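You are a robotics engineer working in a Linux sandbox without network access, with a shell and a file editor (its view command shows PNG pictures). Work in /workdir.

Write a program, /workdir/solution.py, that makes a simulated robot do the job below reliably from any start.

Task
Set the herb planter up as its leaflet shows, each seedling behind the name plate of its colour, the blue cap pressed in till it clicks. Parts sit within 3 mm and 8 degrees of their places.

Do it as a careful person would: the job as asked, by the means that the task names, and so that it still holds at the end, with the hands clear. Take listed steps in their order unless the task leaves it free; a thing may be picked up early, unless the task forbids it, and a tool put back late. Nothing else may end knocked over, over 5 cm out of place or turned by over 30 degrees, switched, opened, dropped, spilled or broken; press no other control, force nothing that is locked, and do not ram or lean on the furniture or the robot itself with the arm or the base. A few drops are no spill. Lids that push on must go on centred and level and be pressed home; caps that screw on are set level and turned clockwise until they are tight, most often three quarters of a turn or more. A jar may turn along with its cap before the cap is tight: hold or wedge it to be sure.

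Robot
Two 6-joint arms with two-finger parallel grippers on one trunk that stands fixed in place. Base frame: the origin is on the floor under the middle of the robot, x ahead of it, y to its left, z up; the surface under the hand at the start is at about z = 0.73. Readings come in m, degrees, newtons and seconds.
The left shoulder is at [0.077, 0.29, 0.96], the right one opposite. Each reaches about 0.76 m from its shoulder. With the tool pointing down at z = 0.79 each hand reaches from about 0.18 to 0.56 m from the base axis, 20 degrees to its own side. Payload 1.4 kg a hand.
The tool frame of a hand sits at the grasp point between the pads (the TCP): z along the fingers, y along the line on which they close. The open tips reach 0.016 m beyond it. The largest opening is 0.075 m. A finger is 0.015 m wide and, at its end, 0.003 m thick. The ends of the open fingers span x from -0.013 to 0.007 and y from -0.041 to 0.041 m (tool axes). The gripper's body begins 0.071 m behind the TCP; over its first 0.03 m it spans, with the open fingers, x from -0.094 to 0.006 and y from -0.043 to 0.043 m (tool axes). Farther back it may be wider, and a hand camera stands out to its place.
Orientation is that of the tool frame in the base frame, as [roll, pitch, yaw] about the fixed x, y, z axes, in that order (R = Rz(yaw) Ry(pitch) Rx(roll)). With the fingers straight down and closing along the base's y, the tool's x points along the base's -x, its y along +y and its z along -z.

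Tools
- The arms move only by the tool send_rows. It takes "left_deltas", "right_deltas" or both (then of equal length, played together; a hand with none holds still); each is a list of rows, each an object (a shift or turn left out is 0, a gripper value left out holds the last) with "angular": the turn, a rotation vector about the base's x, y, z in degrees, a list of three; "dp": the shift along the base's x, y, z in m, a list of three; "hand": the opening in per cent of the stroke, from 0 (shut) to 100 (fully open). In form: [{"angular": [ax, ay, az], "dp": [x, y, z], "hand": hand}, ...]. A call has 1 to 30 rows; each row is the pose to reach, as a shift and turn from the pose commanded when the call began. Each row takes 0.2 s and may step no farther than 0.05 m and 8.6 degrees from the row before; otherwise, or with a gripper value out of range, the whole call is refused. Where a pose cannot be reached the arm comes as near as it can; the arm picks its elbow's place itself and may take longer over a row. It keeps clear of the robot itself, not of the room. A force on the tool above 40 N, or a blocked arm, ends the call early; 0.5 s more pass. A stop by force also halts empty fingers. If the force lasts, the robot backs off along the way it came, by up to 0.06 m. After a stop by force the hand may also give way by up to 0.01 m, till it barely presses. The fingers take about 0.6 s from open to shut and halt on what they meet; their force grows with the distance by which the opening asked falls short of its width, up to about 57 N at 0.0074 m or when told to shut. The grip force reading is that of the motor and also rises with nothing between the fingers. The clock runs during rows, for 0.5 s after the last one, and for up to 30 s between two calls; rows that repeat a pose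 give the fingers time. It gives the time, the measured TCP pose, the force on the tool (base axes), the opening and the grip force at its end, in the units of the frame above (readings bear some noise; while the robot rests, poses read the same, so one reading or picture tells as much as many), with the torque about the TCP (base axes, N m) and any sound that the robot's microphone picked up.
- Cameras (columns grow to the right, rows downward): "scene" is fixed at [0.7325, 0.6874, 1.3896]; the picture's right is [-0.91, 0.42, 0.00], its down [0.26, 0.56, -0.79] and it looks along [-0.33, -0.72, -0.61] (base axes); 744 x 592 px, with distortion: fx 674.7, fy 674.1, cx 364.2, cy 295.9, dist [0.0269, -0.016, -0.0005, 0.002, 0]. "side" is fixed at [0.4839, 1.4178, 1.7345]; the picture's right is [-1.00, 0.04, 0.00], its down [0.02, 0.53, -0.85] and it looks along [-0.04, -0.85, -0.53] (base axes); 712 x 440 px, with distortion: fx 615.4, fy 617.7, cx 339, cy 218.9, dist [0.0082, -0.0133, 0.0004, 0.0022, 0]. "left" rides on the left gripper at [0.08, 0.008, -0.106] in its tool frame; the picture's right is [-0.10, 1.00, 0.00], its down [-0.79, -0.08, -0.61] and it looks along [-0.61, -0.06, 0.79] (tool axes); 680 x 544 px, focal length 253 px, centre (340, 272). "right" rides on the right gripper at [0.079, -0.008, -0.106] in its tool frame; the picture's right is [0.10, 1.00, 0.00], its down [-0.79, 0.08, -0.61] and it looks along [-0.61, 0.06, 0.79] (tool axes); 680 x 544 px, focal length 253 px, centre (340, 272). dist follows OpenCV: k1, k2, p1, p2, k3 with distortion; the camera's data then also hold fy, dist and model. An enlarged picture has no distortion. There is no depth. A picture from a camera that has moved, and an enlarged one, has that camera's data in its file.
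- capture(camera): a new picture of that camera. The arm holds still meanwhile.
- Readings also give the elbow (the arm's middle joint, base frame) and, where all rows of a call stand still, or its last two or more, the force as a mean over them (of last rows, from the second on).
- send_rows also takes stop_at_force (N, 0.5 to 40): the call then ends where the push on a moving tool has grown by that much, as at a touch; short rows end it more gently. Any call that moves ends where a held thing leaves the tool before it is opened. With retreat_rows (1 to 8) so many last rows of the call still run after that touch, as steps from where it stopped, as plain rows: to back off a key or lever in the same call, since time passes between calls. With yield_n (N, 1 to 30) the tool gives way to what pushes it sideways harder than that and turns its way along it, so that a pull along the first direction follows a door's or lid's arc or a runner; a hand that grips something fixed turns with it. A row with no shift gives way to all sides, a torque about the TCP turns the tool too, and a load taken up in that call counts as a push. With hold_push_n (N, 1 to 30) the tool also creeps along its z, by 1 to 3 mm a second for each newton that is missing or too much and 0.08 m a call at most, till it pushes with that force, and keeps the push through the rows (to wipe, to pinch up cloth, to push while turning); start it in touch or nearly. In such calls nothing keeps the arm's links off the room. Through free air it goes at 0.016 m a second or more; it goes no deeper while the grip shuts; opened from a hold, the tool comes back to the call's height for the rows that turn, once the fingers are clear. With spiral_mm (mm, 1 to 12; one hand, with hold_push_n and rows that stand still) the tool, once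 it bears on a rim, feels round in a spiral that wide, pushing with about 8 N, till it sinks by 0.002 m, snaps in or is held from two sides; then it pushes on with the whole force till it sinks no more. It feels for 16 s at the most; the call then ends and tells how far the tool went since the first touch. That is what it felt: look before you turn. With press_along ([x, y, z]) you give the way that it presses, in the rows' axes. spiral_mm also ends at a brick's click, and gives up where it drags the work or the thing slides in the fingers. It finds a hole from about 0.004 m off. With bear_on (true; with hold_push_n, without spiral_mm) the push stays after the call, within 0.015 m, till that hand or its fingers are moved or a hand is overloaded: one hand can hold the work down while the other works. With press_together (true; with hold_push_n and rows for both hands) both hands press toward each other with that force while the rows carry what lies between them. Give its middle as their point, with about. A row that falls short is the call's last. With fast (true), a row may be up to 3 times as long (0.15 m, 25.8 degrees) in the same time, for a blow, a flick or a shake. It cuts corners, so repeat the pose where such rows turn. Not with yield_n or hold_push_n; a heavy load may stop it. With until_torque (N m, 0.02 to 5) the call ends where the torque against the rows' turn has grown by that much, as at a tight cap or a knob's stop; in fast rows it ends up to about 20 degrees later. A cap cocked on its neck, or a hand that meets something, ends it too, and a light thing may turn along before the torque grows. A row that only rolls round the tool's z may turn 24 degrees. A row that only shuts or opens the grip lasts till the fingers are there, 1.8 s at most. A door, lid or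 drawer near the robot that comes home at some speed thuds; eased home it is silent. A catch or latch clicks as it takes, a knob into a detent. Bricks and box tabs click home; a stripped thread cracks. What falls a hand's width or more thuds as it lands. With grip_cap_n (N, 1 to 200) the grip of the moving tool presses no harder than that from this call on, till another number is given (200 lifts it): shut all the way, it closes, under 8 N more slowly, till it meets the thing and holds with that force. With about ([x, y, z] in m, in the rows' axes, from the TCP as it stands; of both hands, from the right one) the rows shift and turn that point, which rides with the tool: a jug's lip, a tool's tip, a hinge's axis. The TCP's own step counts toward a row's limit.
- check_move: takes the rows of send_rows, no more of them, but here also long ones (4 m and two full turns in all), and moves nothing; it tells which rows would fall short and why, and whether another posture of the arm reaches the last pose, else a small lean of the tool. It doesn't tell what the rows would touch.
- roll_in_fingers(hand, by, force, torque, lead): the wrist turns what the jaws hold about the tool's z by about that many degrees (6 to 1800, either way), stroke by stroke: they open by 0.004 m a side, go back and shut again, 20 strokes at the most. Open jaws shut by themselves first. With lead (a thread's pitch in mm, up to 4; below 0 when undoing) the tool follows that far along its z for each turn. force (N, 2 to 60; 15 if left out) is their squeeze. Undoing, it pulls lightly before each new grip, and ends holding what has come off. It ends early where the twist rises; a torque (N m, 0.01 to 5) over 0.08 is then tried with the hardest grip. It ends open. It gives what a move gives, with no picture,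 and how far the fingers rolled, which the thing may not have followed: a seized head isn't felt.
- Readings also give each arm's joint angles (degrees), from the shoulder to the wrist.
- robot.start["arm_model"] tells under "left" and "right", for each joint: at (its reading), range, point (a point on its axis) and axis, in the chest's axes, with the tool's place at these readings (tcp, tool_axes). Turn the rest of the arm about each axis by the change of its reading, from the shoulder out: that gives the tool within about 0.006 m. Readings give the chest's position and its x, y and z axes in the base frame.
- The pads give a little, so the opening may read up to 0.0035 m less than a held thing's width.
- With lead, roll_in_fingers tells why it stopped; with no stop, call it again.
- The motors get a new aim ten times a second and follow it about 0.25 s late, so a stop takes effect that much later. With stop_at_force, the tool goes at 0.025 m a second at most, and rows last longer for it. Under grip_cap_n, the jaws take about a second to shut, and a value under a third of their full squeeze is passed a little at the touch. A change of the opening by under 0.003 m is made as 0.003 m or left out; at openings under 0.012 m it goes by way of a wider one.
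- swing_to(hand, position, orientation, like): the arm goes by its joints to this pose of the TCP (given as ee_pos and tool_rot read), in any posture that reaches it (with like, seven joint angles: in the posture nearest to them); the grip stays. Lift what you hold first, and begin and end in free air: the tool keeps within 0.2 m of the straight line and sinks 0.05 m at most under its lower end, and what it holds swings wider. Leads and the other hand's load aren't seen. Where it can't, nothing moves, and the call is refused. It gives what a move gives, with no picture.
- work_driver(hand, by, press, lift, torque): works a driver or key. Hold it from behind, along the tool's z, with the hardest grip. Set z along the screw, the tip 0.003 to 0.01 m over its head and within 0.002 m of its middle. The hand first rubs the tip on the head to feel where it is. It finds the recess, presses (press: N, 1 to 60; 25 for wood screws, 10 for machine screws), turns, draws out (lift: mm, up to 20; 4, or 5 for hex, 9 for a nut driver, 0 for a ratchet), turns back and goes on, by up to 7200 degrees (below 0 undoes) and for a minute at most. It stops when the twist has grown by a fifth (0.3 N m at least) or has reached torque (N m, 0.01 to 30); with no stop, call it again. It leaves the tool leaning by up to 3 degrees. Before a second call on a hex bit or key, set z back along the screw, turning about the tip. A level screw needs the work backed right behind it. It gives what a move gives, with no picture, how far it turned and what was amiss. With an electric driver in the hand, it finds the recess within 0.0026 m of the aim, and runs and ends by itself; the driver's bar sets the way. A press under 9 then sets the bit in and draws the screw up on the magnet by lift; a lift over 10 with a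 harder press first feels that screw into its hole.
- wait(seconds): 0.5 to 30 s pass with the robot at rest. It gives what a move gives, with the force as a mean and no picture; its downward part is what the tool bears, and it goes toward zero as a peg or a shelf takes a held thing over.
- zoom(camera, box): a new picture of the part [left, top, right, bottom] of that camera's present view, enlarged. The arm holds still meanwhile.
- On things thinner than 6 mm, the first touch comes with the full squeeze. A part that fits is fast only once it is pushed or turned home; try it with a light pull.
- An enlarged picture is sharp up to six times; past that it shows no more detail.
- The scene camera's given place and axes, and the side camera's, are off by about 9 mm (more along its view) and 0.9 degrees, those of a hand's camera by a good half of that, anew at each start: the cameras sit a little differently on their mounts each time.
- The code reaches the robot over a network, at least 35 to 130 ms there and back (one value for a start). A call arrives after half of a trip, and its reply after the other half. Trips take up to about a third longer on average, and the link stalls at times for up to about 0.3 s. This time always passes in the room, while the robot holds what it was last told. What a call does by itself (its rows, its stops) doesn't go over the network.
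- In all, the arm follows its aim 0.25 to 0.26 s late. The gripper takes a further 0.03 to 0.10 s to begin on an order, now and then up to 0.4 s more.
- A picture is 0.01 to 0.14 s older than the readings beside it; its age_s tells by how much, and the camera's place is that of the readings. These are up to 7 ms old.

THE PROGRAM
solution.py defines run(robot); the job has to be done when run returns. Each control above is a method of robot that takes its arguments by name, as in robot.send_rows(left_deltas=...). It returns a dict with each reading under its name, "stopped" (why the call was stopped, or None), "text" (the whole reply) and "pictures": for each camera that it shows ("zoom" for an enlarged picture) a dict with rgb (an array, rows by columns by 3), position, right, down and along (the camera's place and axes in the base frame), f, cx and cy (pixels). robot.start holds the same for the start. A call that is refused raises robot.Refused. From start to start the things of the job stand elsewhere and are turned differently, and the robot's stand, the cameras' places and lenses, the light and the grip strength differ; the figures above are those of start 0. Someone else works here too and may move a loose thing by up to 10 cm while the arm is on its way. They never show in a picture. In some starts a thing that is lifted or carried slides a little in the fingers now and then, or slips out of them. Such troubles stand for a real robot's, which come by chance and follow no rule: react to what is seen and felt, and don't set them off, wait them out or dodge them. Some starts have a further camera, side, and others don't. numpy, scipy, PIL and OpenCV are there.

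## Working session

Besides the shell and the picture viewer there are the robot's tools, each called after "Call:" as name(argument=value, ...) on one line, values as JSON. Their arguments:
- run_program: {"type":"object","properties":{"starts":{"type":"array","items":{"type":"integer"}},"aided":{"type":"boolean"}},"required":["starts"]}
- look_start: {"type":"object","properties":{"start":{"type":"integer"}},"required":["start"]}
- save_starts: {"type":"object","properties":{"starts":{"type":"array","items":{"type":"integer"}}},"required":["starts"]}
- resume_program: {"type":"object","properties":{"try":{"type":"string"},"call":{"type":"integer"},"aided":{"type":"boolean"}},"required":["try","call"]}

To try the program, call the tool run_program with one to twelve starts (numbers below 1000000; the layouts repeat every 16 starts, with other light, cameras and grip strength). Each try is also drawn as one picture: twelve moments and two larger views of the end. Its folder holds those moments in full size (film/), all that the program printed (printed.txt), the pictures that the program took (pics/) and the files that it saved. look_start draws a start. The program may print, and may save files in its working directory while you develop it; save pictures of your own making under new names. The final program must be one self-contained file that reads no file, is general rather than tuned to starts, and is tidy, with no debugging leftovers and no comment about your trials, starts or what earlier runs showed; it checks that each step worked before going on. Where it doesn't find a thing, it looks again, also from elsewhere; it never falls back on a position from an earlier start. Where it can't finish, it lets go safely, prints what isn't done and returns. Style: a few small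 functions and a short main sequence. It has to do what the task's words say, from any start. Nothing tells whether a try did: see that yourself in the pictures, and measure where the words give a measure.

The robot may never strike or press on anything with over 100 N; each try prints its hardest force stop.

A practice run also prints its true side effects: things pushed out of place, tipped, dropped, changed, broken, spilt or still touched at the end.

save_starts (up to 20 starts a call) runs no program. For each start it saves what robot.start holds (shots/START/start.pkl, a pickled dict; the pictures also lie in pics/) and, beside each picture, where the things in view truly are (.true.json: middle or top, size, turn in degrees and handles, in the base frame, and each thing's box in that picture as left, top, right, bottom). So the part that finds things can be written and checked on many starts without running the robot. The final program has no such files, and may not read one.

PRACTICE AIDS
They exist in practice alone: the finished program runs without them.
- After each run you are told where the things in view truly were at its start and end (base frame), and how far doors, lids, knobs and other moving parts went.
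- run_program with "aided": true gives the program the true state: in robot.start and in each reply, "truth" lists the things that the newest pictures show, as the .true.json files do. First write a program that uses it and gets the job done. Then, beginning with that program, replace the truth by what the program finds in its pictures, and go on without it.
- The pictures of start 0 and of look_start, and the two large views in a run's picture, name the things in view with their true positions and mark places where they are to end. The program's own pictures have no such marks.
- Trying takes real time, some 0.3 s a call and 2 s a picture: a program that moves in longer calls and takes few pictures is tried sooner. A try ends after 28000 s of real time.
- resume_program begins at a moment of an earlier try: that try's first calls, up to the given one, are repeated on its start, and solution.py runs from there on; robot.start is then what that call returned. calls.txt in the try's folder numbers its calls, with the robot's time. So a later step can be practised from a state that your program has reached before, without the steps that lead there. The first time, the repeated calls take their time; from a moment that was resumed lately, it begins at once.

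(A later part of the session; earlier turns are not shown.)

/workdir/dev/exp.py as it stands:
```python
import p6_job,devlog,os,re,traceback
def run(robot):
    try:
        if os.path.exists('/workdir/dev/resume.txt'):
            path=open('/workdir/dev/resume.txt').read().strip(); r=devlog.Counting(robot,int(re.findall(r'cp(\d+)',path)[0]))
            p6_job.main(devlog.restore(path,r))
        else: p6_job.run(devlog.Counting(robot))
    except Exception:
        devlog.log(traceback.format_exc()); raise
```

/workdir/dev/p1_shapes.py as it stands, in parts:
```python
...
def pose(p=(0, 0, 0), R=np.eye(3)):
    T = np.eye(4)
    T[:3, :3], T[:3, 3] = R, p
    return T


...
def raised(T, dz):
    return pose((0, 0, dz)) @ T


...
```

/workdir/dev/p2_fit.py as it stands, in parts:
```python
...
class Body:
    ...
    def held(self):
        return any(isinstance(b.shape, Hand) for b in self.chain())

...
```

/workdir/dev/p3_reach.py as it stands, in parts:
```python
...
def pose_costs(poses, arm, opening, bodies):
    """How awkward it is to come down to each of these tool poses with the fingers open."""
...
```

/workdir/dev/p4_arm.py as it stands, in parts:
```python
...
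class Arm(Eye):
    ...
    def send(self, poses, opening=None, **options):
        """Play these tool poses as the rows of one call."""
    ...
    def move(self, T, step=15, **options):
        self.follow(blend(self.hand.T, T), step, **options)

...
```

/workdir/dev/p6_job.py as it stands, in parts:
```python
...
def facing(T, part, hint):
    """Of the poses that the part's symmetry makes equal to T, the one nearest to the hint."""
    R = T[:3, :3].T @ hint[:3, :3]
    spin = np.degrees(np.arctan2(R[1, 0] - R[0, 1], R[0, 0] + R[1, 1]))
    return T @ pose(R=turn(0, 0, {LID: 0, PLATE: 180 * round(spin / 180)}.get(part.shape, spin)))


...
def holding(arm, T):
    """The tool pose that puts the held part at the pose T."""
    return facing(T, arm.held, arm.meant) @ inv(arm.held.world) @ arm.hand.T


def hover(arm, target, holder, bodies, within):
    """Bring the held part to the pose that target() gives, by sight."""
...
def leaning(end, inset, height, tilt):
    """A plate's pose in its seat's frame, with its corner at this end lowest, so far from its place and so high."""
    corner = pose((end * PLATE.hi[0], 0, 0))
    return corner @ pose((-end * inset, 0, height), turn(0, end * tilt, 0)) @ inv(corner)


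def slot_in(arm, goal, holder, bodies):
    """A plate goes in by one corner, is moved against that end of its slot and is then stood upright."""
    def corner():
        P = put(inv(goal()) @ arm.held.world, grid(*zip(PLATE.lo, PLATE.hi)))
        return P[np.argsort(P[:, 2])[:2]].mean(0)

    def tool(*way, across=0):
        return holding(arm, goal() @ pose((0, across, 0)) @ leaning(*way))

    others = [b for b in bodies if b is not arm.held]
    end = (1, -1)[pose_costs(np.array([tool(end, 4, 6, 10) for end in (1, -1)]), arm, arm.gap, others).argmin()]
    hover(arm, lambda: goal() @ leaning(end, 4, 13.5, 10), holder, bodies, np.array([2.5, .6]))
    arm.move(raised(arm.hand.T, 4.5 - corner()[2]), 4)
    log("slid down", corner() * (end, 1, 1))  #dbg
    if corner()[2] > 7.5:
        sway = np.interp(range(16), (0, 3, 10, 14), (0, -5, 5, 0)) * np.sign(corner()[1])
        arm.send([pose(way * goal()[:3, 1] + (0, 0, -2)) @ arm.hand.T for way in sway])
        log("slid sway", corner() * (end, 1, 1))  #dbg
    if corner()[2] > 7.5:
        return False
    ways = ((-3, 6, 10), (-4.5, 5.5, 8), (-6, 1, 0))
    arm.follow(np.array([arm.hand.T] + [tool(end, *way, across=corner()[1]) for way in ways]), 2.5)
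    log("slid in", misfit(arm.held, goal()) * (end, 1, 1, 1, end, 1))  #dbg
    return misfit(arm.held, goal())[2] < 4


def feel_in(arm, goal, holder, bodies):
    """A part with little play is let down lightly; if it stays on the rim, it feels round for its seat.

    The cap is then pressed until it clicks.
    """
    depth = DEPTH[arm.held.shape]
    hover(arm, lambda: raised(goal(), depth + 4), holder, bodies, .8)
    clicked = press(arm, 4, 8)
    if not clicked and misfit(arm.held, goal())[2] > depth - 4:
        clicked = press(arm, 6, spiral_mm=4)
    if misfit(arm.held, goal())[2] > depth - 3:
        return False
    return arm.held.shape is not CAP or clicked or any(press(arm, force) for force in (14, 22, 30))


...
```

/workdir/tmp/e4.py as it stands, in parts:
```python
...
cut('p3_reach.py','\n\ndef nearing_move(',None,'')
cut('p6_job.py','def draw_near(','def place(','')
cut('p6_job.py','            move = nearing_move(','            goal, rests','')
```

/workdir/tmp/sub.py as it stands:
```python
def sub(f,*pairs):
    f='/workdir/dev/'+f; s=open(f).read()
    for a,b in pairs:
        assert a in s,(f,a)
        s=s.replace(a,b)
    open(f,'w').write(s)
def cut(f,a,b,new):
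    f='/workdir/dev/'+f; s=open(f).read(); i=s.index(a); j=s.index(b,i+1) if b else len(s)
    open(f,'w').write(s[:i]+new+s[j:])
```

Call:
run_program(starts=[112,113,115,118,121,126])

```text
start 112: the program ran to its end; ended at 619 s after 591 calls; force stops 0; side effects: none; picture: runs/025_start112/film.png
truly, at the start (base frame, m): planter lid middle [0.541, -0.115, 0.738], turned 41.0 degrees; growing cup middle [0.648, 0.197, 0.752], turned 88.0 degrees; basil seedling middle [0.34, -0.168, 0.772], turned 163.0 degrees; basil name plate middle [0.321, 0.049, 0.754], turned -138.0 degrees; growing cup middle [0.548, 0.158, 0.752], turned -19.0 degrees; chives seedling middle [0.415, -0.271, 0.772], turned -166.0 degrees; chives name plate middle [0.432, 0.15, 0.754], turned -138.0 degrees; growing cup middle [0.712, 0.023, 0.752], turned 175.0 degrees; thyme seedling middle [0.284, -0.136, 0.772], turned -150.0 degrees; thyme name plate middle [0.376, 0.1, 0.754], turned -138.0 degrees; dipstick middle [0.282, -0.018, 0.77], turned -126.0 degrees; filler cap middle [0.217, -0.115, 0.74], turned 85.0 degrees; dipstick block middle [0.282, -0.018, 0.744], turned -126.0 degrees; label rack middle [0.376, 0.1, 0.738], turned -138.0 degrees; planter trough middle [0.464, -0.026, 0.761], turned -135.0 degrees; wooden tray middle [0.17, -0.339, 0.747], turned -135.0 degrees
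truly, at the end (base frame, m): planter lid middle [0.474, -0.036, 0.793], turned -135.0 degrees; growing cup middle [0.45, -0.061, 0.787], turned 90.0 degrees; basil seedling middle [0.541, 0.027, 0.811], turned -161.0 degrees; basil name plate middle [0.501, 0.067, 0.756], turned -135.0 degrees; growing cup middle [0.54, 0.028, 0.787], turned -30.0 degrees; chives seedling middle [0.494, -0.017, 0.811], turned -130.0 degrees; chives name plate middle [0.455, 0.022, 0.756], turned -135.0 degrees; growing cup middle [0.493, -0.017, 0.787], turned -158.0 degrees; thyme seedling middle [0.45, -0.061, 0.811], turned -174.0 degrees; thyme name plate middle [0.41, -0.023, 0.756], turned -135.0 degrees; dipstick middle [0.393, -0.118, 0.783], turned -137.0 degrees; filler cap middle [0.413, -0.097, 0.804], turned 169.0 degrees; wooden tray middle [0.17, -0.339, 0.747], turned -135.0 degrees; label rack middle [0.377, 0.099, 0.738], turned -138.0 degrees; dipstick block middle [0.284, -0.015, 0.744], turned -126.0 degrees; planter trough middle [0.464, -0.026, 0.761], turned -135.0 degrees
The planter is set up.

start 113: the program ran to its end; ended at 1093 s after 1162 calls; force stops 0; side effects: none; picture: runs/025_start113/film.png
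truly, at the start (base frame, m): planter lid middle [0.686, 0.042, 0.738], turned 134.0 degrees; growing cup middle [0.226, 0.096, 0.752], turned -73.0 degrees; basil seedling middle [0.63, -0.11, 0.772], turned -76.0 degrees; basil name plate middle [0.4, -0.103, 0.754], turned -57.0 degrees; growing cup middle [0.303, 0.157, 0.752], turned -87.0 degrees; chives seedling middle [0.722, -0.089, 0.772], turned -65.0 degrees; chives name plate middle [0.319, 0.024, 0.754], turned -57.0 degrees; growing cup middle [0.461, 0.215, 0.752], turned -85.0 degrees; thyme seedling middle [0.57, -0.162, 0.772], turned -67.0 degrees; thyme name plate middle [0.36, -0.039, 0.754], turned -57.0 degrees; dipstick middle [0.497, -0.14, 0.77], turned -22.0 degrees; filler cap middle [0.512, -0.232, 0.74], turned -10.0 degrees; label rack middle [0.36, -0.039, 0.738], turned -57.0 degrees; dipstick block middle [0.497, -0.14, 0.744], turned -22.0 degrees; lemon jar middle [0.212, 0.29, 0.753], turned -45.0 degrees; fig jar middle [0.272, 0.35, 0.753], turned -27.0 degrees
truly, at the end (base frame, m): planter lid middle [0.686, 0.042, 0.738], turned 134.0 degrees; growing cup middle [0.226, 0.096, 0.752], turned -73.0 degrees; basil seedling middle [0.63, -0.11, 0.772], turned -76.0 degrees; basil name plate middle [0.391, 0.041, 0.756], turned -45.0 degrees; growing cup middle [0.303, 0.157, 0.752], turned -87.0 degrees; chives seedling middle [0.722, -0.089, 0.772], turned -65.0 degrees; chives name plate middle [0.437, -0.004, 0.756], turned -45.0 degrees; growing cup middle [0.461, 0.215, 0.752], turned -85.0 degrees; thyme seedling middle [0.57, -0.162, 0.772], turned -67.0 degrees; thyme name plate middle [0.326, -0.058, 0.732], turned -60.0 degrees; dipstick middle [0.497,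 -0.14, 0.77], turned -22.0 degrees; filler cap middle [0.512, -0.232, 0.74], turned -10.0 degrees; lemon jar middle [0.212, 0.29, 0.753], turned -45.0 degrees; plum jar middle [0.152, 0.23, 0.753], turned -63.0 degrees; fig jar middle [0.272, 0.35, 0.753], turned -27.0 degrees; label rack middle [0.361, -0.039, 0.738], turned -57.0 degrees
Looking again, as the chives plate does not go in.
Looking again, as the chives plate does not go in.
Looking again, as the chives plate does not go in.
Looking again, as the chives plate does not go in.
Looking again, as the chives plate does not go in.
Looking again, as the thyme plate does not go in.
Looking again, as the thyme plate does not go in.
Looking again, as the thyme plate does not go in.
Looking again, as the thyme plate does not go in.
Looking again, as the thyme plate does not go in.
Looking again, as the thyme plate does not go in.
Looking again, as the thyme plate does not go in.
Looking again, as the thyme plate does not go in.
Looking again, as the thyme plate does not go in.
Not seen in place: thyme plate, lid, cap, dipstick, cup 1, cup 2, cup 3, basil seedling, chives seedling, thyme seedling.

start 115: the program ran to its end; ended at 737 s after 765 calls; force stops 0; side effects: none; picture: runs/025_start115/film.png
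truly, at the start (base frame, m): planter lid middle [0.583, 0.15, 0.738], turned -46.0 degrees; growing cup middle [0.295, 0.153, 0.752], turned -88.0 degrees; basil seedling middle [0.712, -0.113, 0.772], turned -75.0 degrees; basil name plate middle [0.467, -0.102, 0.754], turned -45.0 degrees; growing cup middle [0.413, 0.315, 0.752], turned -113.0 degrees; chives seedling middle [0.753, -0.066, 0.772], turned -87.0 degrees; chives name plate middle [0.361, 0.003, 0.754], turned -45.0 degrees; growing cup middle [0.739, 0.132, 0.752], turned 137.0 degrees; thyme seedling middle [0.609, -0.131, 0.772], turned -30.0 degrees; thyme name plate middle [0.414, -0.05, 0.754], turned -45.0 degrees; dipstick middle [0.521, -0.165, 0.77], turned -30.0 degrees; filler cap middle [0.52, -0.082, 0.74], turned -34.0 degrees; plum jar middle [0.187, 0.265, 0.753], turned -63.0 degrees; label rack middle [0.414, -0.05, 0.738], turned -45.0 degrees; lemon jar middle [0.247, 0.325, 0.753], turned -45.0 degrees; planter trough middle [0.52, 0.04, 0.761], turned -45.0 degrees
truly, at the end (base frame, m): planter lid middle [0.583, 0.15, 0.738], turned -46.0 degrees; growing cup middle [0.295, 0.153, 0.752], turned -88.0 degrees; basil seedling middle [0.712, -0.113, 0.772], turned -75.0 degrees; basil name plate middle [0.427, 0.077, 0.756], turned -44.0 degrees; growing cup middle [0.413, 0.315, 0.752], turned -113.0 degrees; chives seedling middle [0.753, -0.066, 0.772], turned -87.0 degrees; chives name plate middle [0.352, 0.008, 0.764], turned -44.0 degrees; growing cup middle [0.739, 0.132, 0.752], turned 137.0 degrees; thyme seedling middle [0.609, -0.131, 0.772], turned -30.0 degrees; thyme name plate middle [0.414, -0.05, 0.754], turned -45.0 degrees; dipstick middle [0.521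, -0.165, 0.77], turned -30.0 degrees; filler cap middle [0.52, -0.082, 0.74], turned -34.0 degrees; address label middle [0.368, 0.495, 0.805], turned -45.0 degrees; fig jar middle [0.308, 0.385, 0.753], turned -27.0 degrees; lemon jar middle [0.247, 0.325, 0.753], turned -45.0 degrees; lime jar middle [0.247, 0.445, 0.753], turned -36.0 degrees
Looking again, as the chives plate does not go in.
Looking again, as the chives plate does not go in.
Looking again, as the chives plate does not go in.
Looking again, as the chives plate does not go in.
Looking again, as the chives plate does not go in.
Looking again, as the chives plate does not go in.
Looking again, as the chives plate does not go in.
Looking again, as the chives plate does not go in.
Looking again, as the chives plate does not go in.
Not seen in place: chives plate, thyme plate, lid, cap, dipstick, cup 1, cup 2, cup 3, basil seedling, chives seedling, thyme seedling.

start 118: the program ran to its end; ended at 295 s after 306 calls; force stops 0; side effects: none; picture: runs/025_start118/film.png
truly, at the start (base frame, m): planter lid middle [0.552, -0.113, 0.738], turned -135.0 degrees; growing cup middle [0.648, 0.101, 0.752], turned -77.0 degrees; basil seedling middle [0.354, -0.185, 0.772], turned -158.0 degrees; basil name plate middle [0.347, 0.024, 0.754], turned -136.0 degrees; growing cup middle [0.737, 0.028, 0.752], turned 91.0 degrees; chives seedling middle [0.471, -0.287, 0.772], turned -118.0 degrees; chives name plate middle [0.455, 0.128, 0.754], turned -136.0 degrees; growing cup middle [0.61, -0.162, 0.752], turned 64.0 degrees; thyme seedling middle [0.257, -0.15, 0.772], turned 76.0 degrees; thyme name plate middle [0.401, 0.076, 0.754], turned -136.0 degrees; dipstick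 middle [0.27, -0.032, 0.77], turned -129.0 degrees; filler cap middle [0.2, -0.069, 0.74], turned -115.0 degrees; dipstick block middle [0.27, -0.032, 0.744], turned -129.0 degrees; planter trough middle [0.464, -0.025, 0.761], turned -135.0 degrees; label rack middle [0.401, 0.076, 0.738], turned -136.0 degrees; wooden tray middle [0.17, -0.339, 0.747], turned -135.0 degrees
truly, at the end (base frame, m): planter lid middle [0.474, -0.035, 0.793], turned -135.0 degrees; growing cup middle [0.648, 0.101, 0.752], turned -77.0 degrees; basil seedling middle [0.354, -0.185, 0.772], turned -158.0 degrees; basil name plate middle [0.501, 0.067, 0.756], turned -135.0 degrees; growing cup middle [0.737, 0.028, 0.752], turned 91.0 degrees; chives seedling middle [0.471, -0.287, 0.772], turned -118.0 degrees; chives name plate middle [0.456, 0.022, 0.756], turned -135.0 degrees; growing cup middle [0.61, -0.162, 0.752], turned 64.0 degrees; thyme seedling middle [0.257, -0.15, 0.772], turned 76.0 degrees; thyme name plate middle [0.41, -0.023, 0.756], turned -135.0 degrees; dipstick middle [0.27, -0.032, 0.77], turned -129.0 degrees; filler cap middle [0.2, -0.069, 0.74], turned -115.0 degrees; wooden tray middle [0.17, -0.339, 0.747], turned -135.0 degrees; label rack middle [0.404, 0.073, 0.738], turned -136.0 degrees; dipstick block middle [0.27, -0.032, 0.744], turned -129.0 degrees; planter trough middle [0.464, -0.025, 0.761], turned -135.0 degrees
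Looking again, as the cap is out of reach.
Looking again, as the cap is out of reach.
Looking again, as the cap is out of reach.
Looking again, as the cap is out of reach.
Looking again, as the cap is out of reach.
Looking again, as the cap is out of reach.
Looking again, as the cap is out of reach.
Looking again, as the cap is out of reach.
Looking again, as the cap is out of reach.
Not seen in place: cap, dipstick, cup 1, cup 2, cup 3, basil seedling, chives seedling, thyme seedling.

start 121: the program ran to its end; ended at 688 s after 725 calls; force stops 0; side effects: none; picture: runs/025_start121/film.png
truly, at the start (base frame, m): planter lid middle [0.41, 0.261, 0.738], turned 147.0 degrees; growing cup middle [0.194, 0.147, 0.752], turned 62.0 degrees; basil seedling middle [0.618, 0.026, 0.772], turned -58.0 degrees; basil name plate middle [0.341, -0.053, 0.754], turned -57.0 degrees; growing cup middle [0.299, 0.171, 0.752], turned 60.0 degrees; chives seedling middle [0.636, -0.061, 0.772], turned 16.0 degrees; chives name plate middle [0.259, 0.072, 0.754], turned -57.0 degrees; growing cup middle [0.576, 0.119, 0.752], turned 78.0 degrees; thyme seedling middle [0.584, -0.152, 0.772], turned -33.0 degrees; thyme name plate middle [0.3, 0.01, 0.754], turned -57.0 degrees; dipstick middle [0.437, -0.14, 0.77], turned -71.0 degrees; filler cap middle [0.5, -0.203, 0.74], turned -25.0 degrees; fig jar middle [0.237, 0.385, 0.753], turned -27.0 degrees; lemon jar middle [0.177, 0.325, 0.753], turned -45.0 degrees; address label middle [0.297, 0.495, 0.805], turned -45.0 degrees; plum jar middle [0.117, 0.265, 0.753], turned -63.0 degrees
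truly, at the end (base frame, m): planter lid middle [0.41, 0.261, 0.738], turned 147.0 degrees; growing cup middle [0.194, 0.147, 0.752], turned 62.0 degrees; basil seedling middle [0.618, 0.026, 0.772], turned -58.0 degrees; basil name plate middle [0.356, 0.077, 0.756], turned -44.0 degrees; growing cup middle [0.299, 0.171, 0.752], turned 60.0 degrees; chives seedling middle [0.636, -0.061, 0.772], turned 16.0 degrees; chives name plate middle [0.251, 0.079, 0.764], turned -57.0 degrees; growing cup middle [0.576, 0.119, 0.752], turned 78.0 degrees; thyme seedling middle [0.584, -0.152, 0.772], turned -33.0 degrees; thyme name plate middle [0.3, 0.009, 0.754], turned -57.0 degrees; dipstick middle [0.437, -0.14, 0.77], turned -71.0 degrees; filler cap middle [0.5, -0.203, 0.74], turned -25.0 degrees; address label middle [0.297, 0.495, 0.805], turned -45.0 degrees; fig jar middle [0.237, 0.385, 0.753], turned -27.0 degrees; lemon jar middle [0.177, 0.325, 0.753], turned -45.0 degrees; label feeder middle [0.315, 0.513, 0.767], turned -45.0 degrees
Looking again, as the chives plate does not go in.
Looking again, as the chives plate does not go in.
Looking again, as the chives plate does not go in.
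Looking again, as the chives plate does not go in.
Looking again, as the chives plate does not go in.
Looking again, as the chives plate does not go in.
Looking again, as the chives plate does not go in.
Looking again, as the chives plate does not go in.
Looking again, as the chives plate does not go in.
Not seen in place: chives plate, thyme plate, lid, cap, dipstick, cup 1, cup 2, cup 3, basil seedling, chives seedling, thyme seedling.

start 126: the program ran to its end; ended at 758 s after 793 calls; force stops 0; side effects: none; picture: runs/025_start126/film.png
truly, at the start (base frame, m): planter lid middle [0.63, 0.162, 0.738], turned 161.0 degrees; growing cup middle [0.321, 0.142, 0.752], turned -22.0 degrees; basil seedling middle [0.677, -0.07, 0.772], turned 136.0 degrees; basil name plate middle [0.431, -0.077, 0.754], turned -40.0 degrees; growing cup middle [0.398, 0.315, 0.752], turned 107.0 degrees; chives seedling middle [0.723, -0.026, 0.772], turned 45.0 degrees; chives name plate middle [0.317, 0.02, 0.754], turned -40.0 degrees; growing cup middle [0.268, 0.22, 0.752], turned -89.0 degrees; thyme seedling middle [0.618, -0.116, 0.772], turned -16.0 degrees; thyme name plate middle [0.374, -0.029, 0.754], turned -40.0 degrees; dipstick middle [0.522, -0.172, 0.77], turned -50.0 degrees; filler cap middle [0.58, -0.226, 0.74], turned -65.0 degrees; plum jar middle [0.187, 0.265, 0.753], turned -63.0 degrees; label rack middle [0.374, -0.029, 0.738], turned -40.0 degrees; lemon jar middle [0.247, 0.325, 0.753], turned -45.0 degrees; fig jar middle [0.308, 0.385, 0.753], turned -27.0 degrees
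truly, at the end (base frame, m): planter lid middle [0.63, 0.162, 0.738], turned 161.0 degrees; growing cup middle [0.321, 0.142, 0.752], turned -22.0 degrees; basil seedling middle [0.677, -0.07, 0.772], turned 136.0 degrees; basil name plate middle [0.427, 0.077, 0.756], turned -44.0 degrees; growing cup middle [0.398, 0.315, 0.752], turned 107.0 degrees; chives seedling middle [0.723, -0.026, 0.772], turned 45.0 degrees; chives name plate middle [0.312, 0.028, 0.754], turned -40.0 degrees; growing cup middle [0.268, 0.22, 0.752], turned -89.0 degrees; thyme seedling middle [0.618, -0.116, 0.772], turned -16.0 degrees; thyme name plate middle [0.375, -0.028, 0.754], turned -41.0 degrees; dipstick middle [0.522, -0.172, 0.77], turned -50.0 degrees; filler cap middle [0.58, -0.226, 0.74], turned -65.0 degrees; address label middle [0.368, 0.495, 0.805], turned -45.0 degrees; fig jar middle [0.308, 0.385, 0.753], turned -27.0 degrees; lemon jar middle [0.247, 0.325, 0.753], turned -45.0 degrees; lime jar middle [0.247, 0.445, 0.753], turned -36.0 degrees
Looking again, as the chives plate does not go in.
Looking again, as the chives plate does not go in.
Looking again, as the chives plate does not go in.
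Looking again, as the chives plate does not go in.
Looking again, as the chives plate does not go in.
Looking again, as the chives plate does not go in.
Looking again, as the chives plate does not go in.
Looking again, as the chives plate does not go in.
Looking again, as the chives plate does not go in.
Not seen in place: chives plate, thyme plate, lid, cap, dipstick, cup 1, cup 2, cup 3, basil seedling, chives seedling, thyme seedling.
```

```bash
cd /workdir/runs; for s in 115 121; do echo "== $s"; grep -v " find \|--- call\|refind\|moving\|register" 025_start$s/log.txt | awk '/basil plate (left|right)/{p=1} p' | grep -v "pick" | cut -c1-150 | head -36; done
```

```text
== 115
[1 52s] basil plate left final width 4 [-47.1 523.7 -25.2 149.7  -2.8  -0.9] [-31.8 382.4 -23.2 150.6   4.5  11.4]
[3 76s] held 2.90 0.82 [-0.   0.6 -0.   0.1  0.  -0.8]
[4 90s] hover [ 4.9 -0.2 24.4 -0.5  0.1 -0.2] 1.16 [ 95. 105.  89.  96.  84.] [-0.   0.3 -0.8 -0.2  0.2  0.1]
[5 102s] hover [-0.  -0.2 -0.3 -0.   0.  -0.5] 1.15 [ 94. 100.  94.  96.  94.] [-0.1  0.3 -0.7 -0.   0.   0.1]
[5 105s] slid down [18.2  0.5  5.2]
[5 107s] slid in [0.6 0.3 0.1 0.1 1.4 0.4]
[5 107s] lower 0.00 [ 0.9 -1.2  0.2  1.   1.1  0.4]
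[6 117s] placed [103.  99.  98. 100.  90.] [-0.5  0.3 -0.1  0.5 -0.4  0.5]
[6 118s] chives plate left final width 4 [-45.5 440.5 -17.4 171.   -1.8  -0.1] [-34.2 509.7 -15.4 171.2   0.   10.6]
[9 135s] held 3.20 1.00 [-0.1  0.5 -0.1 -0.3  0.  -0.5]
[10 148s] hover [-1.6 -0.  21.5 -0.2  0.  -0.8] 1.14 [101.  96.  99.  97.  86.] [ 0.4  0.3 -1.4 -0.2 -0.3  0.7]
[11 159s] hover [ 1.1  0.2  0.7  0.3  0.  -0.3] 1.13 [ 96. 102.  97.  91.  89.] [ 0.4  0.3 -1.4  0.1 -0.5  0.6]
[11 161s] slid down [18.1  0.   4.3]
[11 164s] slid in [-3.3  0.   8.   0.   2.2  0.1]
[12 174s] hover [12.2  0.3  4.1 -0.2 -3.  -0.3] 1.15 [93. 99. 96. 87. 78.] [ 0.6  0.3 -1.4  0.  -0.3  0.6]
[13 184s] hover [-3.8 -0.2  5.3  0.   0.6 -0.1] 1.15 [ 98. 101. 102.  88.  84.] [ 0.4  0.3 -1.4 -0.2 -0.4  0.7]
[14 194s] hover [-0.5 -0.4  0.6  0.3  0.5  0.1] 1.14 [96. 98. 96. 86. 80.] [ 0.3  0.3 -1.3  0.2 -0.5  0.6]
[14 197s] slid down [17.6  0.4  4.7]
[14 200s] slid in [-4.6 -0.1  8.5 -0.2  2.3  0. ]
[15 211s] hover [12.1 -0.5  2.8  0.  -3.3  0. ] 1.13 [91. 96. 94. 91. 83.] [ 0.5  0.4 -1.4  0.  -0.3  0.5]
[16 222s] hover [-2.4  0.1  4.3 -0.4  0.2 -0.2] 1.14 [101. 100.  97.  93.  83.] [ 0.3  0.3 -1.5 -0.2 -0.1  0.7]
[17 233s] hover [-0.7 -0.4  0.7  0.5  0.4  0.4] 1.13 [ 96. 100. 101.  83.  85.] [ 0.4  0.3 -1.5  0.  -0.4  0.5]
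[17 235s] slid down [17.6  0.1  6. ]
[17 240s] slid in [-3.8 -0.1  8.4 -0.1  2.3 -0. ]
[17 240s] TROUBLE the chives plate does not go in
[19 271s] hover [-3.4  6.9 16.8 -1.  -0.6 -1.1] 1.18 [ 86. 102.  99.  89.  90.] [ 0.4  0.4 -1.8 -0.1  0.1  0.7]
[20 281s] hover [ 1.4 -0.  -0.5  0.3 -0.  -0. ] 1.13 [ 96. 100. 101.  91.  78.] [ 0.3  0.4 -1.6  0.3 -0.   0.5]
[20 284s] slid down [18.4 -0.1  5. ]
[20 288s] slid in [-5.  -0.4  8.4  0.4  2.4  0.1]
[21 300s] hover [11.5  0.4  6.1 -0.6 -3.  -0.2] 1.15 [ 84. 101.  99.  93.  82.] [ 0.4  0.4 -1.6  0.   0.3  0.5]
[22 314s] hover [-1.2  0.   0.8  0.1  0.7  0. ] 1.14 [ 99. 104. 100.  85.  83.] [ 0.4  0.3 -1.7  0.  -0.   0.5]
[22 318s] slid down [16.9 -0.3  6.6]
[22 322s] slid in [-4.9 -0.1  8.6  0.1  2.   0.1]
[23 337s] hover [12.6  1.2  4.  -0.3 -2.6  0.1] 1.15 [ 92.  98. 101.  93.  87.] [ 0.6  0.4 -1.5  0.  -0.1  0.5]
[24 353s] hover [-3.5 -1.7  5.  -0.1  0.8 -0.1] 1.14 [ 89.  96. 100.  85.  89.] [ 0.6  0.3 -1.4 -0.2 -0.3  0.7]
[25 365s] hover [-0.1  0.5  0.4  0.3  0.3  0. ] 1.14 [ 97. 101.  96.  87.  85.] [ 0.5  0.4 -1.4  0.1 -0.4  0.5]
== 121
[1 51s] basil plate left final width 4 [-51.6 498.5 -25.2 181.7   2.8   4.9] [-37.2 418.4 -23.2 181.7   2.8   6.6]
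[4 78s] held 3.10 0.76 [-0.  -1.1 -0.   0.3  0.   0.7]
[5 92s] hover [ 4.8 -0.2 20.9 -0.6  0.9  0.2] 1.15 [ 92. 105.  nan 101.  85.] [ 0.1 -1.  -0.6 -0.4 -0.7  0.4]
[6 104s] hover [ 0.1 -0.5  1.2  0.2  0.1 -0.1] 1.10 [102.  94.  nan  85.  86.] [-0.  -1.1 -0.4 -0.2 -0.4  0.4]
[6 107s] slid down [18.9 -0.4  9.5]
[6 112s] slid sway [19.4 -0.1  2.3]
[6 116s] slid in [ 0.7 -1.4  0.4 -0.6  1.3  0.6]
[6 116s] lower 0.00 [ 1.7 -0.2  0.4  1.4  0.5  0.6]
[7 125s] placed [ 97. 107. 101. 104. 106.] [ 0.8  0.6 -0.3  0.6  0.2  0.5]
[7 125s] chives plate left final width 4 [-48.  347.3 -21.9 182.1   3.7   8.2] [-36.9 480.2 -19.9 182.1   3.7   6.8]
[9 139s] held 3.10 0.94 [-0.1  0.3 -0.1  0.2 -0.1  0.2]
[10 153s] hover [-0.3 -2.2 20.9 -0.5  0.2 -1. ] 1.16 [102. 105.  99.  96.  77.] [ 0.5  0.3 -0.9 -0.1 -0.9  0.5]
[11 163s] hover [-0.5  0.5 -0.2  0.5 -0.4 -0. ] 1.13 [ 86.  86. 103.  82.  90.] [ 0.8  0.4 -1.2 -0.  -0.2  0.4]
[11 166s] slid down [19.3  0.3  4.5]
[11 168s] slid in [-3.1 -0.3  8.3  0.   2.1  0.1]
[12 178s] hover [ 8.1 -0.5  6.  -0.5 -2.5 -0.1] 1.13 [ 93.  94. 103.  94.  87.] [ 0.8  0.4 -1.1 -0.2 -0.1  0.4]
[13 188s] hover [-1.   0.5  3.1  0.3  0.3 -0.3] 1.12 [ 87. 104.  97.  89.  85.] [ 0.7  0.4 -1.3 -0.3 -0.1  0.6]
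[13 191s] slid down [17.5  0.6  9. ]
[13 196s] slid sway [17.5 -1.3  2.6]
[13 200s] slid in [-3.4 -0.3  8.2  0.4  2.3 -0. ]
[14 210s] hover [10.3  2.1  4.9  0.2 -2.1 -0.1] 1.12 [ 92. 101. 102.  90.  86.] [ 0.5  0.3 -1.3 -0.2 -0.4  0.6]
[15 222s] hover [-4.  -1.3  5.   0.3  0.5 -0.1] 1.15 [ 89.  98. 102.  94.  87.] [ 0.5  0.3 -1.3 -0.1 -0.4  0.5]
[16 233s] hover [ 1.2  0.9 -0.6  0.2 -0.2  0.2] 1.12 [79. 99. 99. 84. 80.] [ 0.8  0.4 -1.2 -0.1 -0.3  0.4]
[17 244s] hover [ 0.1 -0.3 -2.1  0.  -0.  -0.1] 1.13 [ 93. 101. 100.  97.  96.] [ 0.7  0.3 -1.1  0.1 -0.6  0.5]
[17 247s] slid down [17.3  0.5  5.1]
[17 251s] slid in [-1.4 -0.4  8.1 -0.   1.6  0.2]
[17 251s] TROUBLE the chives plate does not go in
[19 283s] hover [-4.9  6.4 13.8 -0.3 -0.1 -0.8] 1.16 [ 89. 100. 101.  98.  80.] [ 0.8  0.3 -1.3 -0.2 -0.7  0.5]
[20 294s] hover [ 0.2  0.9 -0.2  0.7 -0.9 -0.1] 1.13 [ 92. 102.  98.  84.  88.] [ 0.7  0.3 -1.3 -0.1 -0.1  0.5]
[21 305s] hover [-1.1 -1.8  0.5 -0.5  0.2  0. ] 1.14 [92. 86. 97. 85. 82.] [ 0.5  0.3 -1.4 -0.3 -0.1  0.7]
[22 317s] hover [ 0.7  0.7  0.   0.3 -0.2  0.1] 1.14 [81. 95. 95. 88. 88.] [ 0.7  0.4 -1.4 -0.1  0.1  0.4]
[22 321s] slid down [19.3  0.7  9.1]
[22 327s] slid sway [19.2 -1.3  3.1]
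[22 333s] slid in [-2.9  0.1  8.1  0.4  2.2  0.3]
[23 346s] hover [ 7.5  1.8  6.3  0.4 -2.1 -0.5] 1.14 [ 94.  99. 104.  93.  79.] [ 0.9  0.4 -1.3 -0.1 -0.1  0.4]
[24 362s] hover [-1.1 -0.4  2.3 -0.   0.3  0.1] 1.14 [98. 99. 97. 80. 86.] [ 0.8  0.4 -1.4 -0.1 -0.1  0.4]
```

```bash
cd /workdir/tmp; cat > e6.py <<'E'
from sub import *
cut('p6_job.py','def slot_in(','def feel_in(','''def slot_in(arm, goal, holder, bodies):
    """A plate goes in by one corner, is moved against that end of its slot and is then let down the rest of the way."""
    def corner(end):
        return put(inv(facing(goal(), arm.held, goal())) @ facing_back(arm.held.world, goal()), np.array([end * PLATE.hi[0], 0, 0]))

    def tool(end, *way, across=0):
        return holding(arm, goal() @ pose((0, across, 0)) @ leaning(end, *way))

    others = [b for b in bodies if b is not arm.held]
    end = (1, -1)[pose_costs(np.array([tool(end, 3.5, 6, 8) for end in (1, -1)]), arm, arm.gap, others).argmin()]
    hover(arm, lambda: goal() @ leaning(end, 3.5, 13.5, 8), holder, bodies, np.array([2, .6]))
    arm.move(raised(arm.hand.T, 4.5 - corner(end)[2]), 4)
    log("slid down", end, corner(end) * (end, 1, 1))  #dbg
    if corner(end)[2] > 7.5:
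        sway = np.interp(range(16), (0, 3, 10, 14), (0, -5, 5, 0)) * np.sign(corner(end)[1])
        arm.send([pose(way * goal()[:3, 1]) @ arm.hand.T for way in sway])
        log("slid sway", corner(end) * (end, 1, 1))  #dbg
    if corner(end)[2] > 7.5:
        return False
    across = corner(end)[1]
    for way in [(-2.5, 5.5, 8)] * 3 + [(-4, 0, 7)] * 2:
        if end * corner(end)[0] < PLATE.hi[0] + 1 or way[1] == 0 and corner(-end)[2] > 7:
            arm.move(tool(end, *way, across=across), 2.5)
            log("slid on", way, corner(end) * (end, 1, 1), corner(-end) * (end, 1, 1))  #dbg
    return corner(-end)[2] < 7.5


'''.replace("put(inv(facing(goal(), arm.held, goal())) @ facing_back(arm.held.world, goal()), ","put(inv(goal()) @ facing(arm.held.world, arm.held, goal()), "))
E
python3 e6.py; cd ../runs; grep -v " find \|--- call\|refind\|moving\|register" 025_start112/log.txt | awk '/\] lid (left|right)/{p=1} p' | grep -v "pick\|hover" | cut -c1-150 | head -42
```

```text
[18 266s] lid right final width 22 [  26.2  502.6  -35.3  177.9   -0.5 -103.6] [ 27.8 495.6  19.5 177.9  -0.5  74. ]
[20 285s] held 20.70 0.93 [-0.2  0.1 -0.1  0.1 -0.2 -0. ]
[22 327s] press 4 {} [-1.  -0.5  2.4 -0.   0.6 -0.6] [0.1, -0.9, 3.1] 
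[22 327s] lower 0.00 [ 0.1  1.   2.3  0.4 -0.4 -0.6]
[23 341s] placed [107. 103. 107. 104. 109.] [ 0.5 -0.5 -0.   0.1  0.1 -0.2]
[23 342s] cap left final width 27 [-55.5 407.1 -64.4 164.1  47.6  67. ] [-48.3 421.6  -0.6 129.1  -1.9  -2.3]
[25 368s] held 25.40 0.85 [-0.1  0.5 -0.1 -1.1 -0.1  1.2]
[27 409s] press 4 {} [-1.2 -1.  -1.1 -0.4  0.8  0. ] [-8.4, 9.5, 11.9] heard: snap
[27 409s] lower 0.00 [ 0.7 -1.  -1.2 -0.8 -0.3  0.2]
[28 421s] placed [104. 100.  96. 103.  99.] [ 0.   0.1  0.1  0.3 -0.2  0. ]
[28 421s] dipstick right final width 16 [ 50.9 398.8  18.6 178.6   0.2   3.9] [ 29.1 417.6  30.8 178.4   0.2  -5.9]
[31 457s] held 14.40 1.00 [ 0.1  0.5  0.1 -0.3  0.   0.1]
[33 520s] press 4 {} [-0.   0.8 43.2 -0.2  0.1 -0. ] [-1.0, 0.7, 2.3] 
[33 527s] lower 0.00 [0.1 0.1 0.3 0.3 0.  0.2]
[34 545s] placed [ 94. 107. 103.  95.  98.] [ 0.6  0.1  0.3 -0.1  0.3 -0. ]
[34 546s] cup 1 left final width 51.40 [-16.  474.3 -11.5 155.2  -2.9  -5.7] [-29.5 516.2  23.8 155.3  -3.8  -7. ]
[36 582s] held 48.00 0.71 [-0.2  0.7 -0.  -0.9 -0.3  0.1]
[39 678s] lower 6.00 [ 0.1 -0.2  0.8 -0.  -0.1  0.2]
[40 696s] placed [88. 85. 76. 89. 78.] [ 0.6 -0.1 -0.   0.  -0.1 -0. ]
[40 696s] cup 2 left final width 51.40 [-20.9 580.5 -57.4 119.6  12.3   4.9] [-44.  419.2 -22.4 122.6 -28.1 -20.1]
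[42 729s] held 48.40 0.70 [-0.2  0.8 -0.1 -0.1  0.  -0.1]
[45 819s] lower 7.00 [-0.2  0.4  0.7 -0.1 -0.1  0.3]
[46 838s] placed [ 97. 102.  85.  81.  92.] [-0.4 -0.2 -0.1 -0.  -0.1  0. ]
[46 839s] cup 3 left final width 51.40 [-10.5 527.7 -16.  142.8  -0.5  -1.9] [-48.  472.3  18.9 148.1 -21.7 -33.4]
[48 871s] held 47.60 0.89 [-0.1 -0.  -0.   0.1 -0.1 -0. ]
[50 936s] lower 6.00 [ 0.9 -0.4  0.8 -0.2 -0.   0.1]
[51 957s] placed [94. 86. 82. 86. 85.] [ 0.6  0.6  0.  -0.1 -0.  -0. ]
[51 957s] basil seedling left final width 32 [-60.  508.2   0.4 153.5  -1.2  -2.7] [-30.9 513.9  39.5 153.8  -4.1  -9. ]
[53 993s] held 31.60 1.06 [ 0.   1.6 -0.   0.4 -0.  -0.2]
[57 1087s] lower 6.00 [ 0.6  0.  -0.2 -0.1 -0.3  0.1]
[58 1104s] placed [78. 89. 89. 91. 94.] [-0.7 -0.8  1.8 -0.1  1.4  0. ]
[58 1105s] chives seedling right final width 32 [  4.4 339.7  -1.8 160.8   1.8   5.3] [ 32.8 499.4  37.1 160.5  -0.6  -1.8]
[61 1155s] held 31.20 0.81 [-0.3  0.3 -0.1 -0.9 -0.2 -0.1]
[65 1271s] lower 4.00 [-0.7  0.4 -1.1  0.3 -0.   0.3]
[66 1291s] placed [78. 85. 95. 85. 87.] [-0.4 -0.7  1.5 -0.2  0.7 -0. ]
[66 1291s] thyme seedling right final width 32 [ 37.5 284.4   2.  168.6  -4.1 -21. ] [ 31.9 465.1  41.1 167.9  -0.9  -2.8]
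[68 1328s] held 30.80 1.02 [-0.2 -0.2 -0.1 -0.3 -0.3 -0. ]
[71 1403s] lower 4.00 [ 0.1 -0.2  1.   0.  -0.2  0.1]
[72 1421s] placed [93. 94. 89. 88. 94.] [ 1.7  1.9  2.   1.5 -1.2  0. ]
[73 1437s] end basil plate [ 0.5  0.1 -0.5  0.3 -0.2  0.4] chives plate [-0.5  0.2 -0.5  0.1  0.3  1. ] thyme plate [ 0.2  0.3 -0.2  0.  -0.2  0.7] li
```

```bash
cd /workdir; ls; ls dev tmp | head -120; wc -l dev/*.py; cat solution.py
```

```text
dev
pics
runs
shots
solution.py
start0
tmp
dev:
__pycache__
base.py
dbg.py
devlog.py
exp.py
geo.py
head.txt
lab.py
p1_shapes.py
p2_fit.py
p3_reach.py
p4_arm.py
p5_find.py
p6_job.py
vis.py

tmp:
__pycache__
a
a.png
b
b.png
ba.py
ba2.py
build.py
c36.png
c37.png
c42.png
c43.png
cams.pkl
cap.pkl
colours.py
cup.pkl
det.sh
e1.py
e2.py
e3.py
e4.py
e5.py
e6.py
err_007_start15.pkl
err_007_start23.pkl
errfit.py
errm.py
errmodel.py
fing.py
fing2.py
fitgeo.py
g.jpg
grid.py
hands.pkl
lid.pkl
log.txt
m0.png
m1.png
m2.png
m3.png
montage.py
picof.py
pl.png
plates.py
pot.pkl
r1.txt
r2.txt
rp1.py
show.py
sol_test.py
stick.pkl
sub.py
sv.py
sv34.png
sv37.png
t_col.py
t_det.py
t_far.py
t_hue.py
t_hyst.py
t_ik.py
t_n5.py
t_plan.py
t_plan2.py
t_plan3.py
t_plan4.py
t_roll.py
t_self.py
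topdown.py
trough.pkl
truth.py
v.jpg
v1.py
v2.py
v3.py
v4.py
v5.py
world.py
   33 dev/base.py
   23 dev/dbg.py
   47 dev/devlog.py
    9 dev/exp.py
   83 dev/geo.py
   15 dev/lab.py
  248 dev/p1_shapes.py
  300 dev/p2_fit.py
  159 dev/p3_reach.py
  236 dev/p4_arm.py
  119 dev/p5_find.py
  334 dev/p6_job.py
   98 dev/vis.py
 1704 total
import sys
sys.path.insert(0,'/workdir/dev')
from exp import run
```

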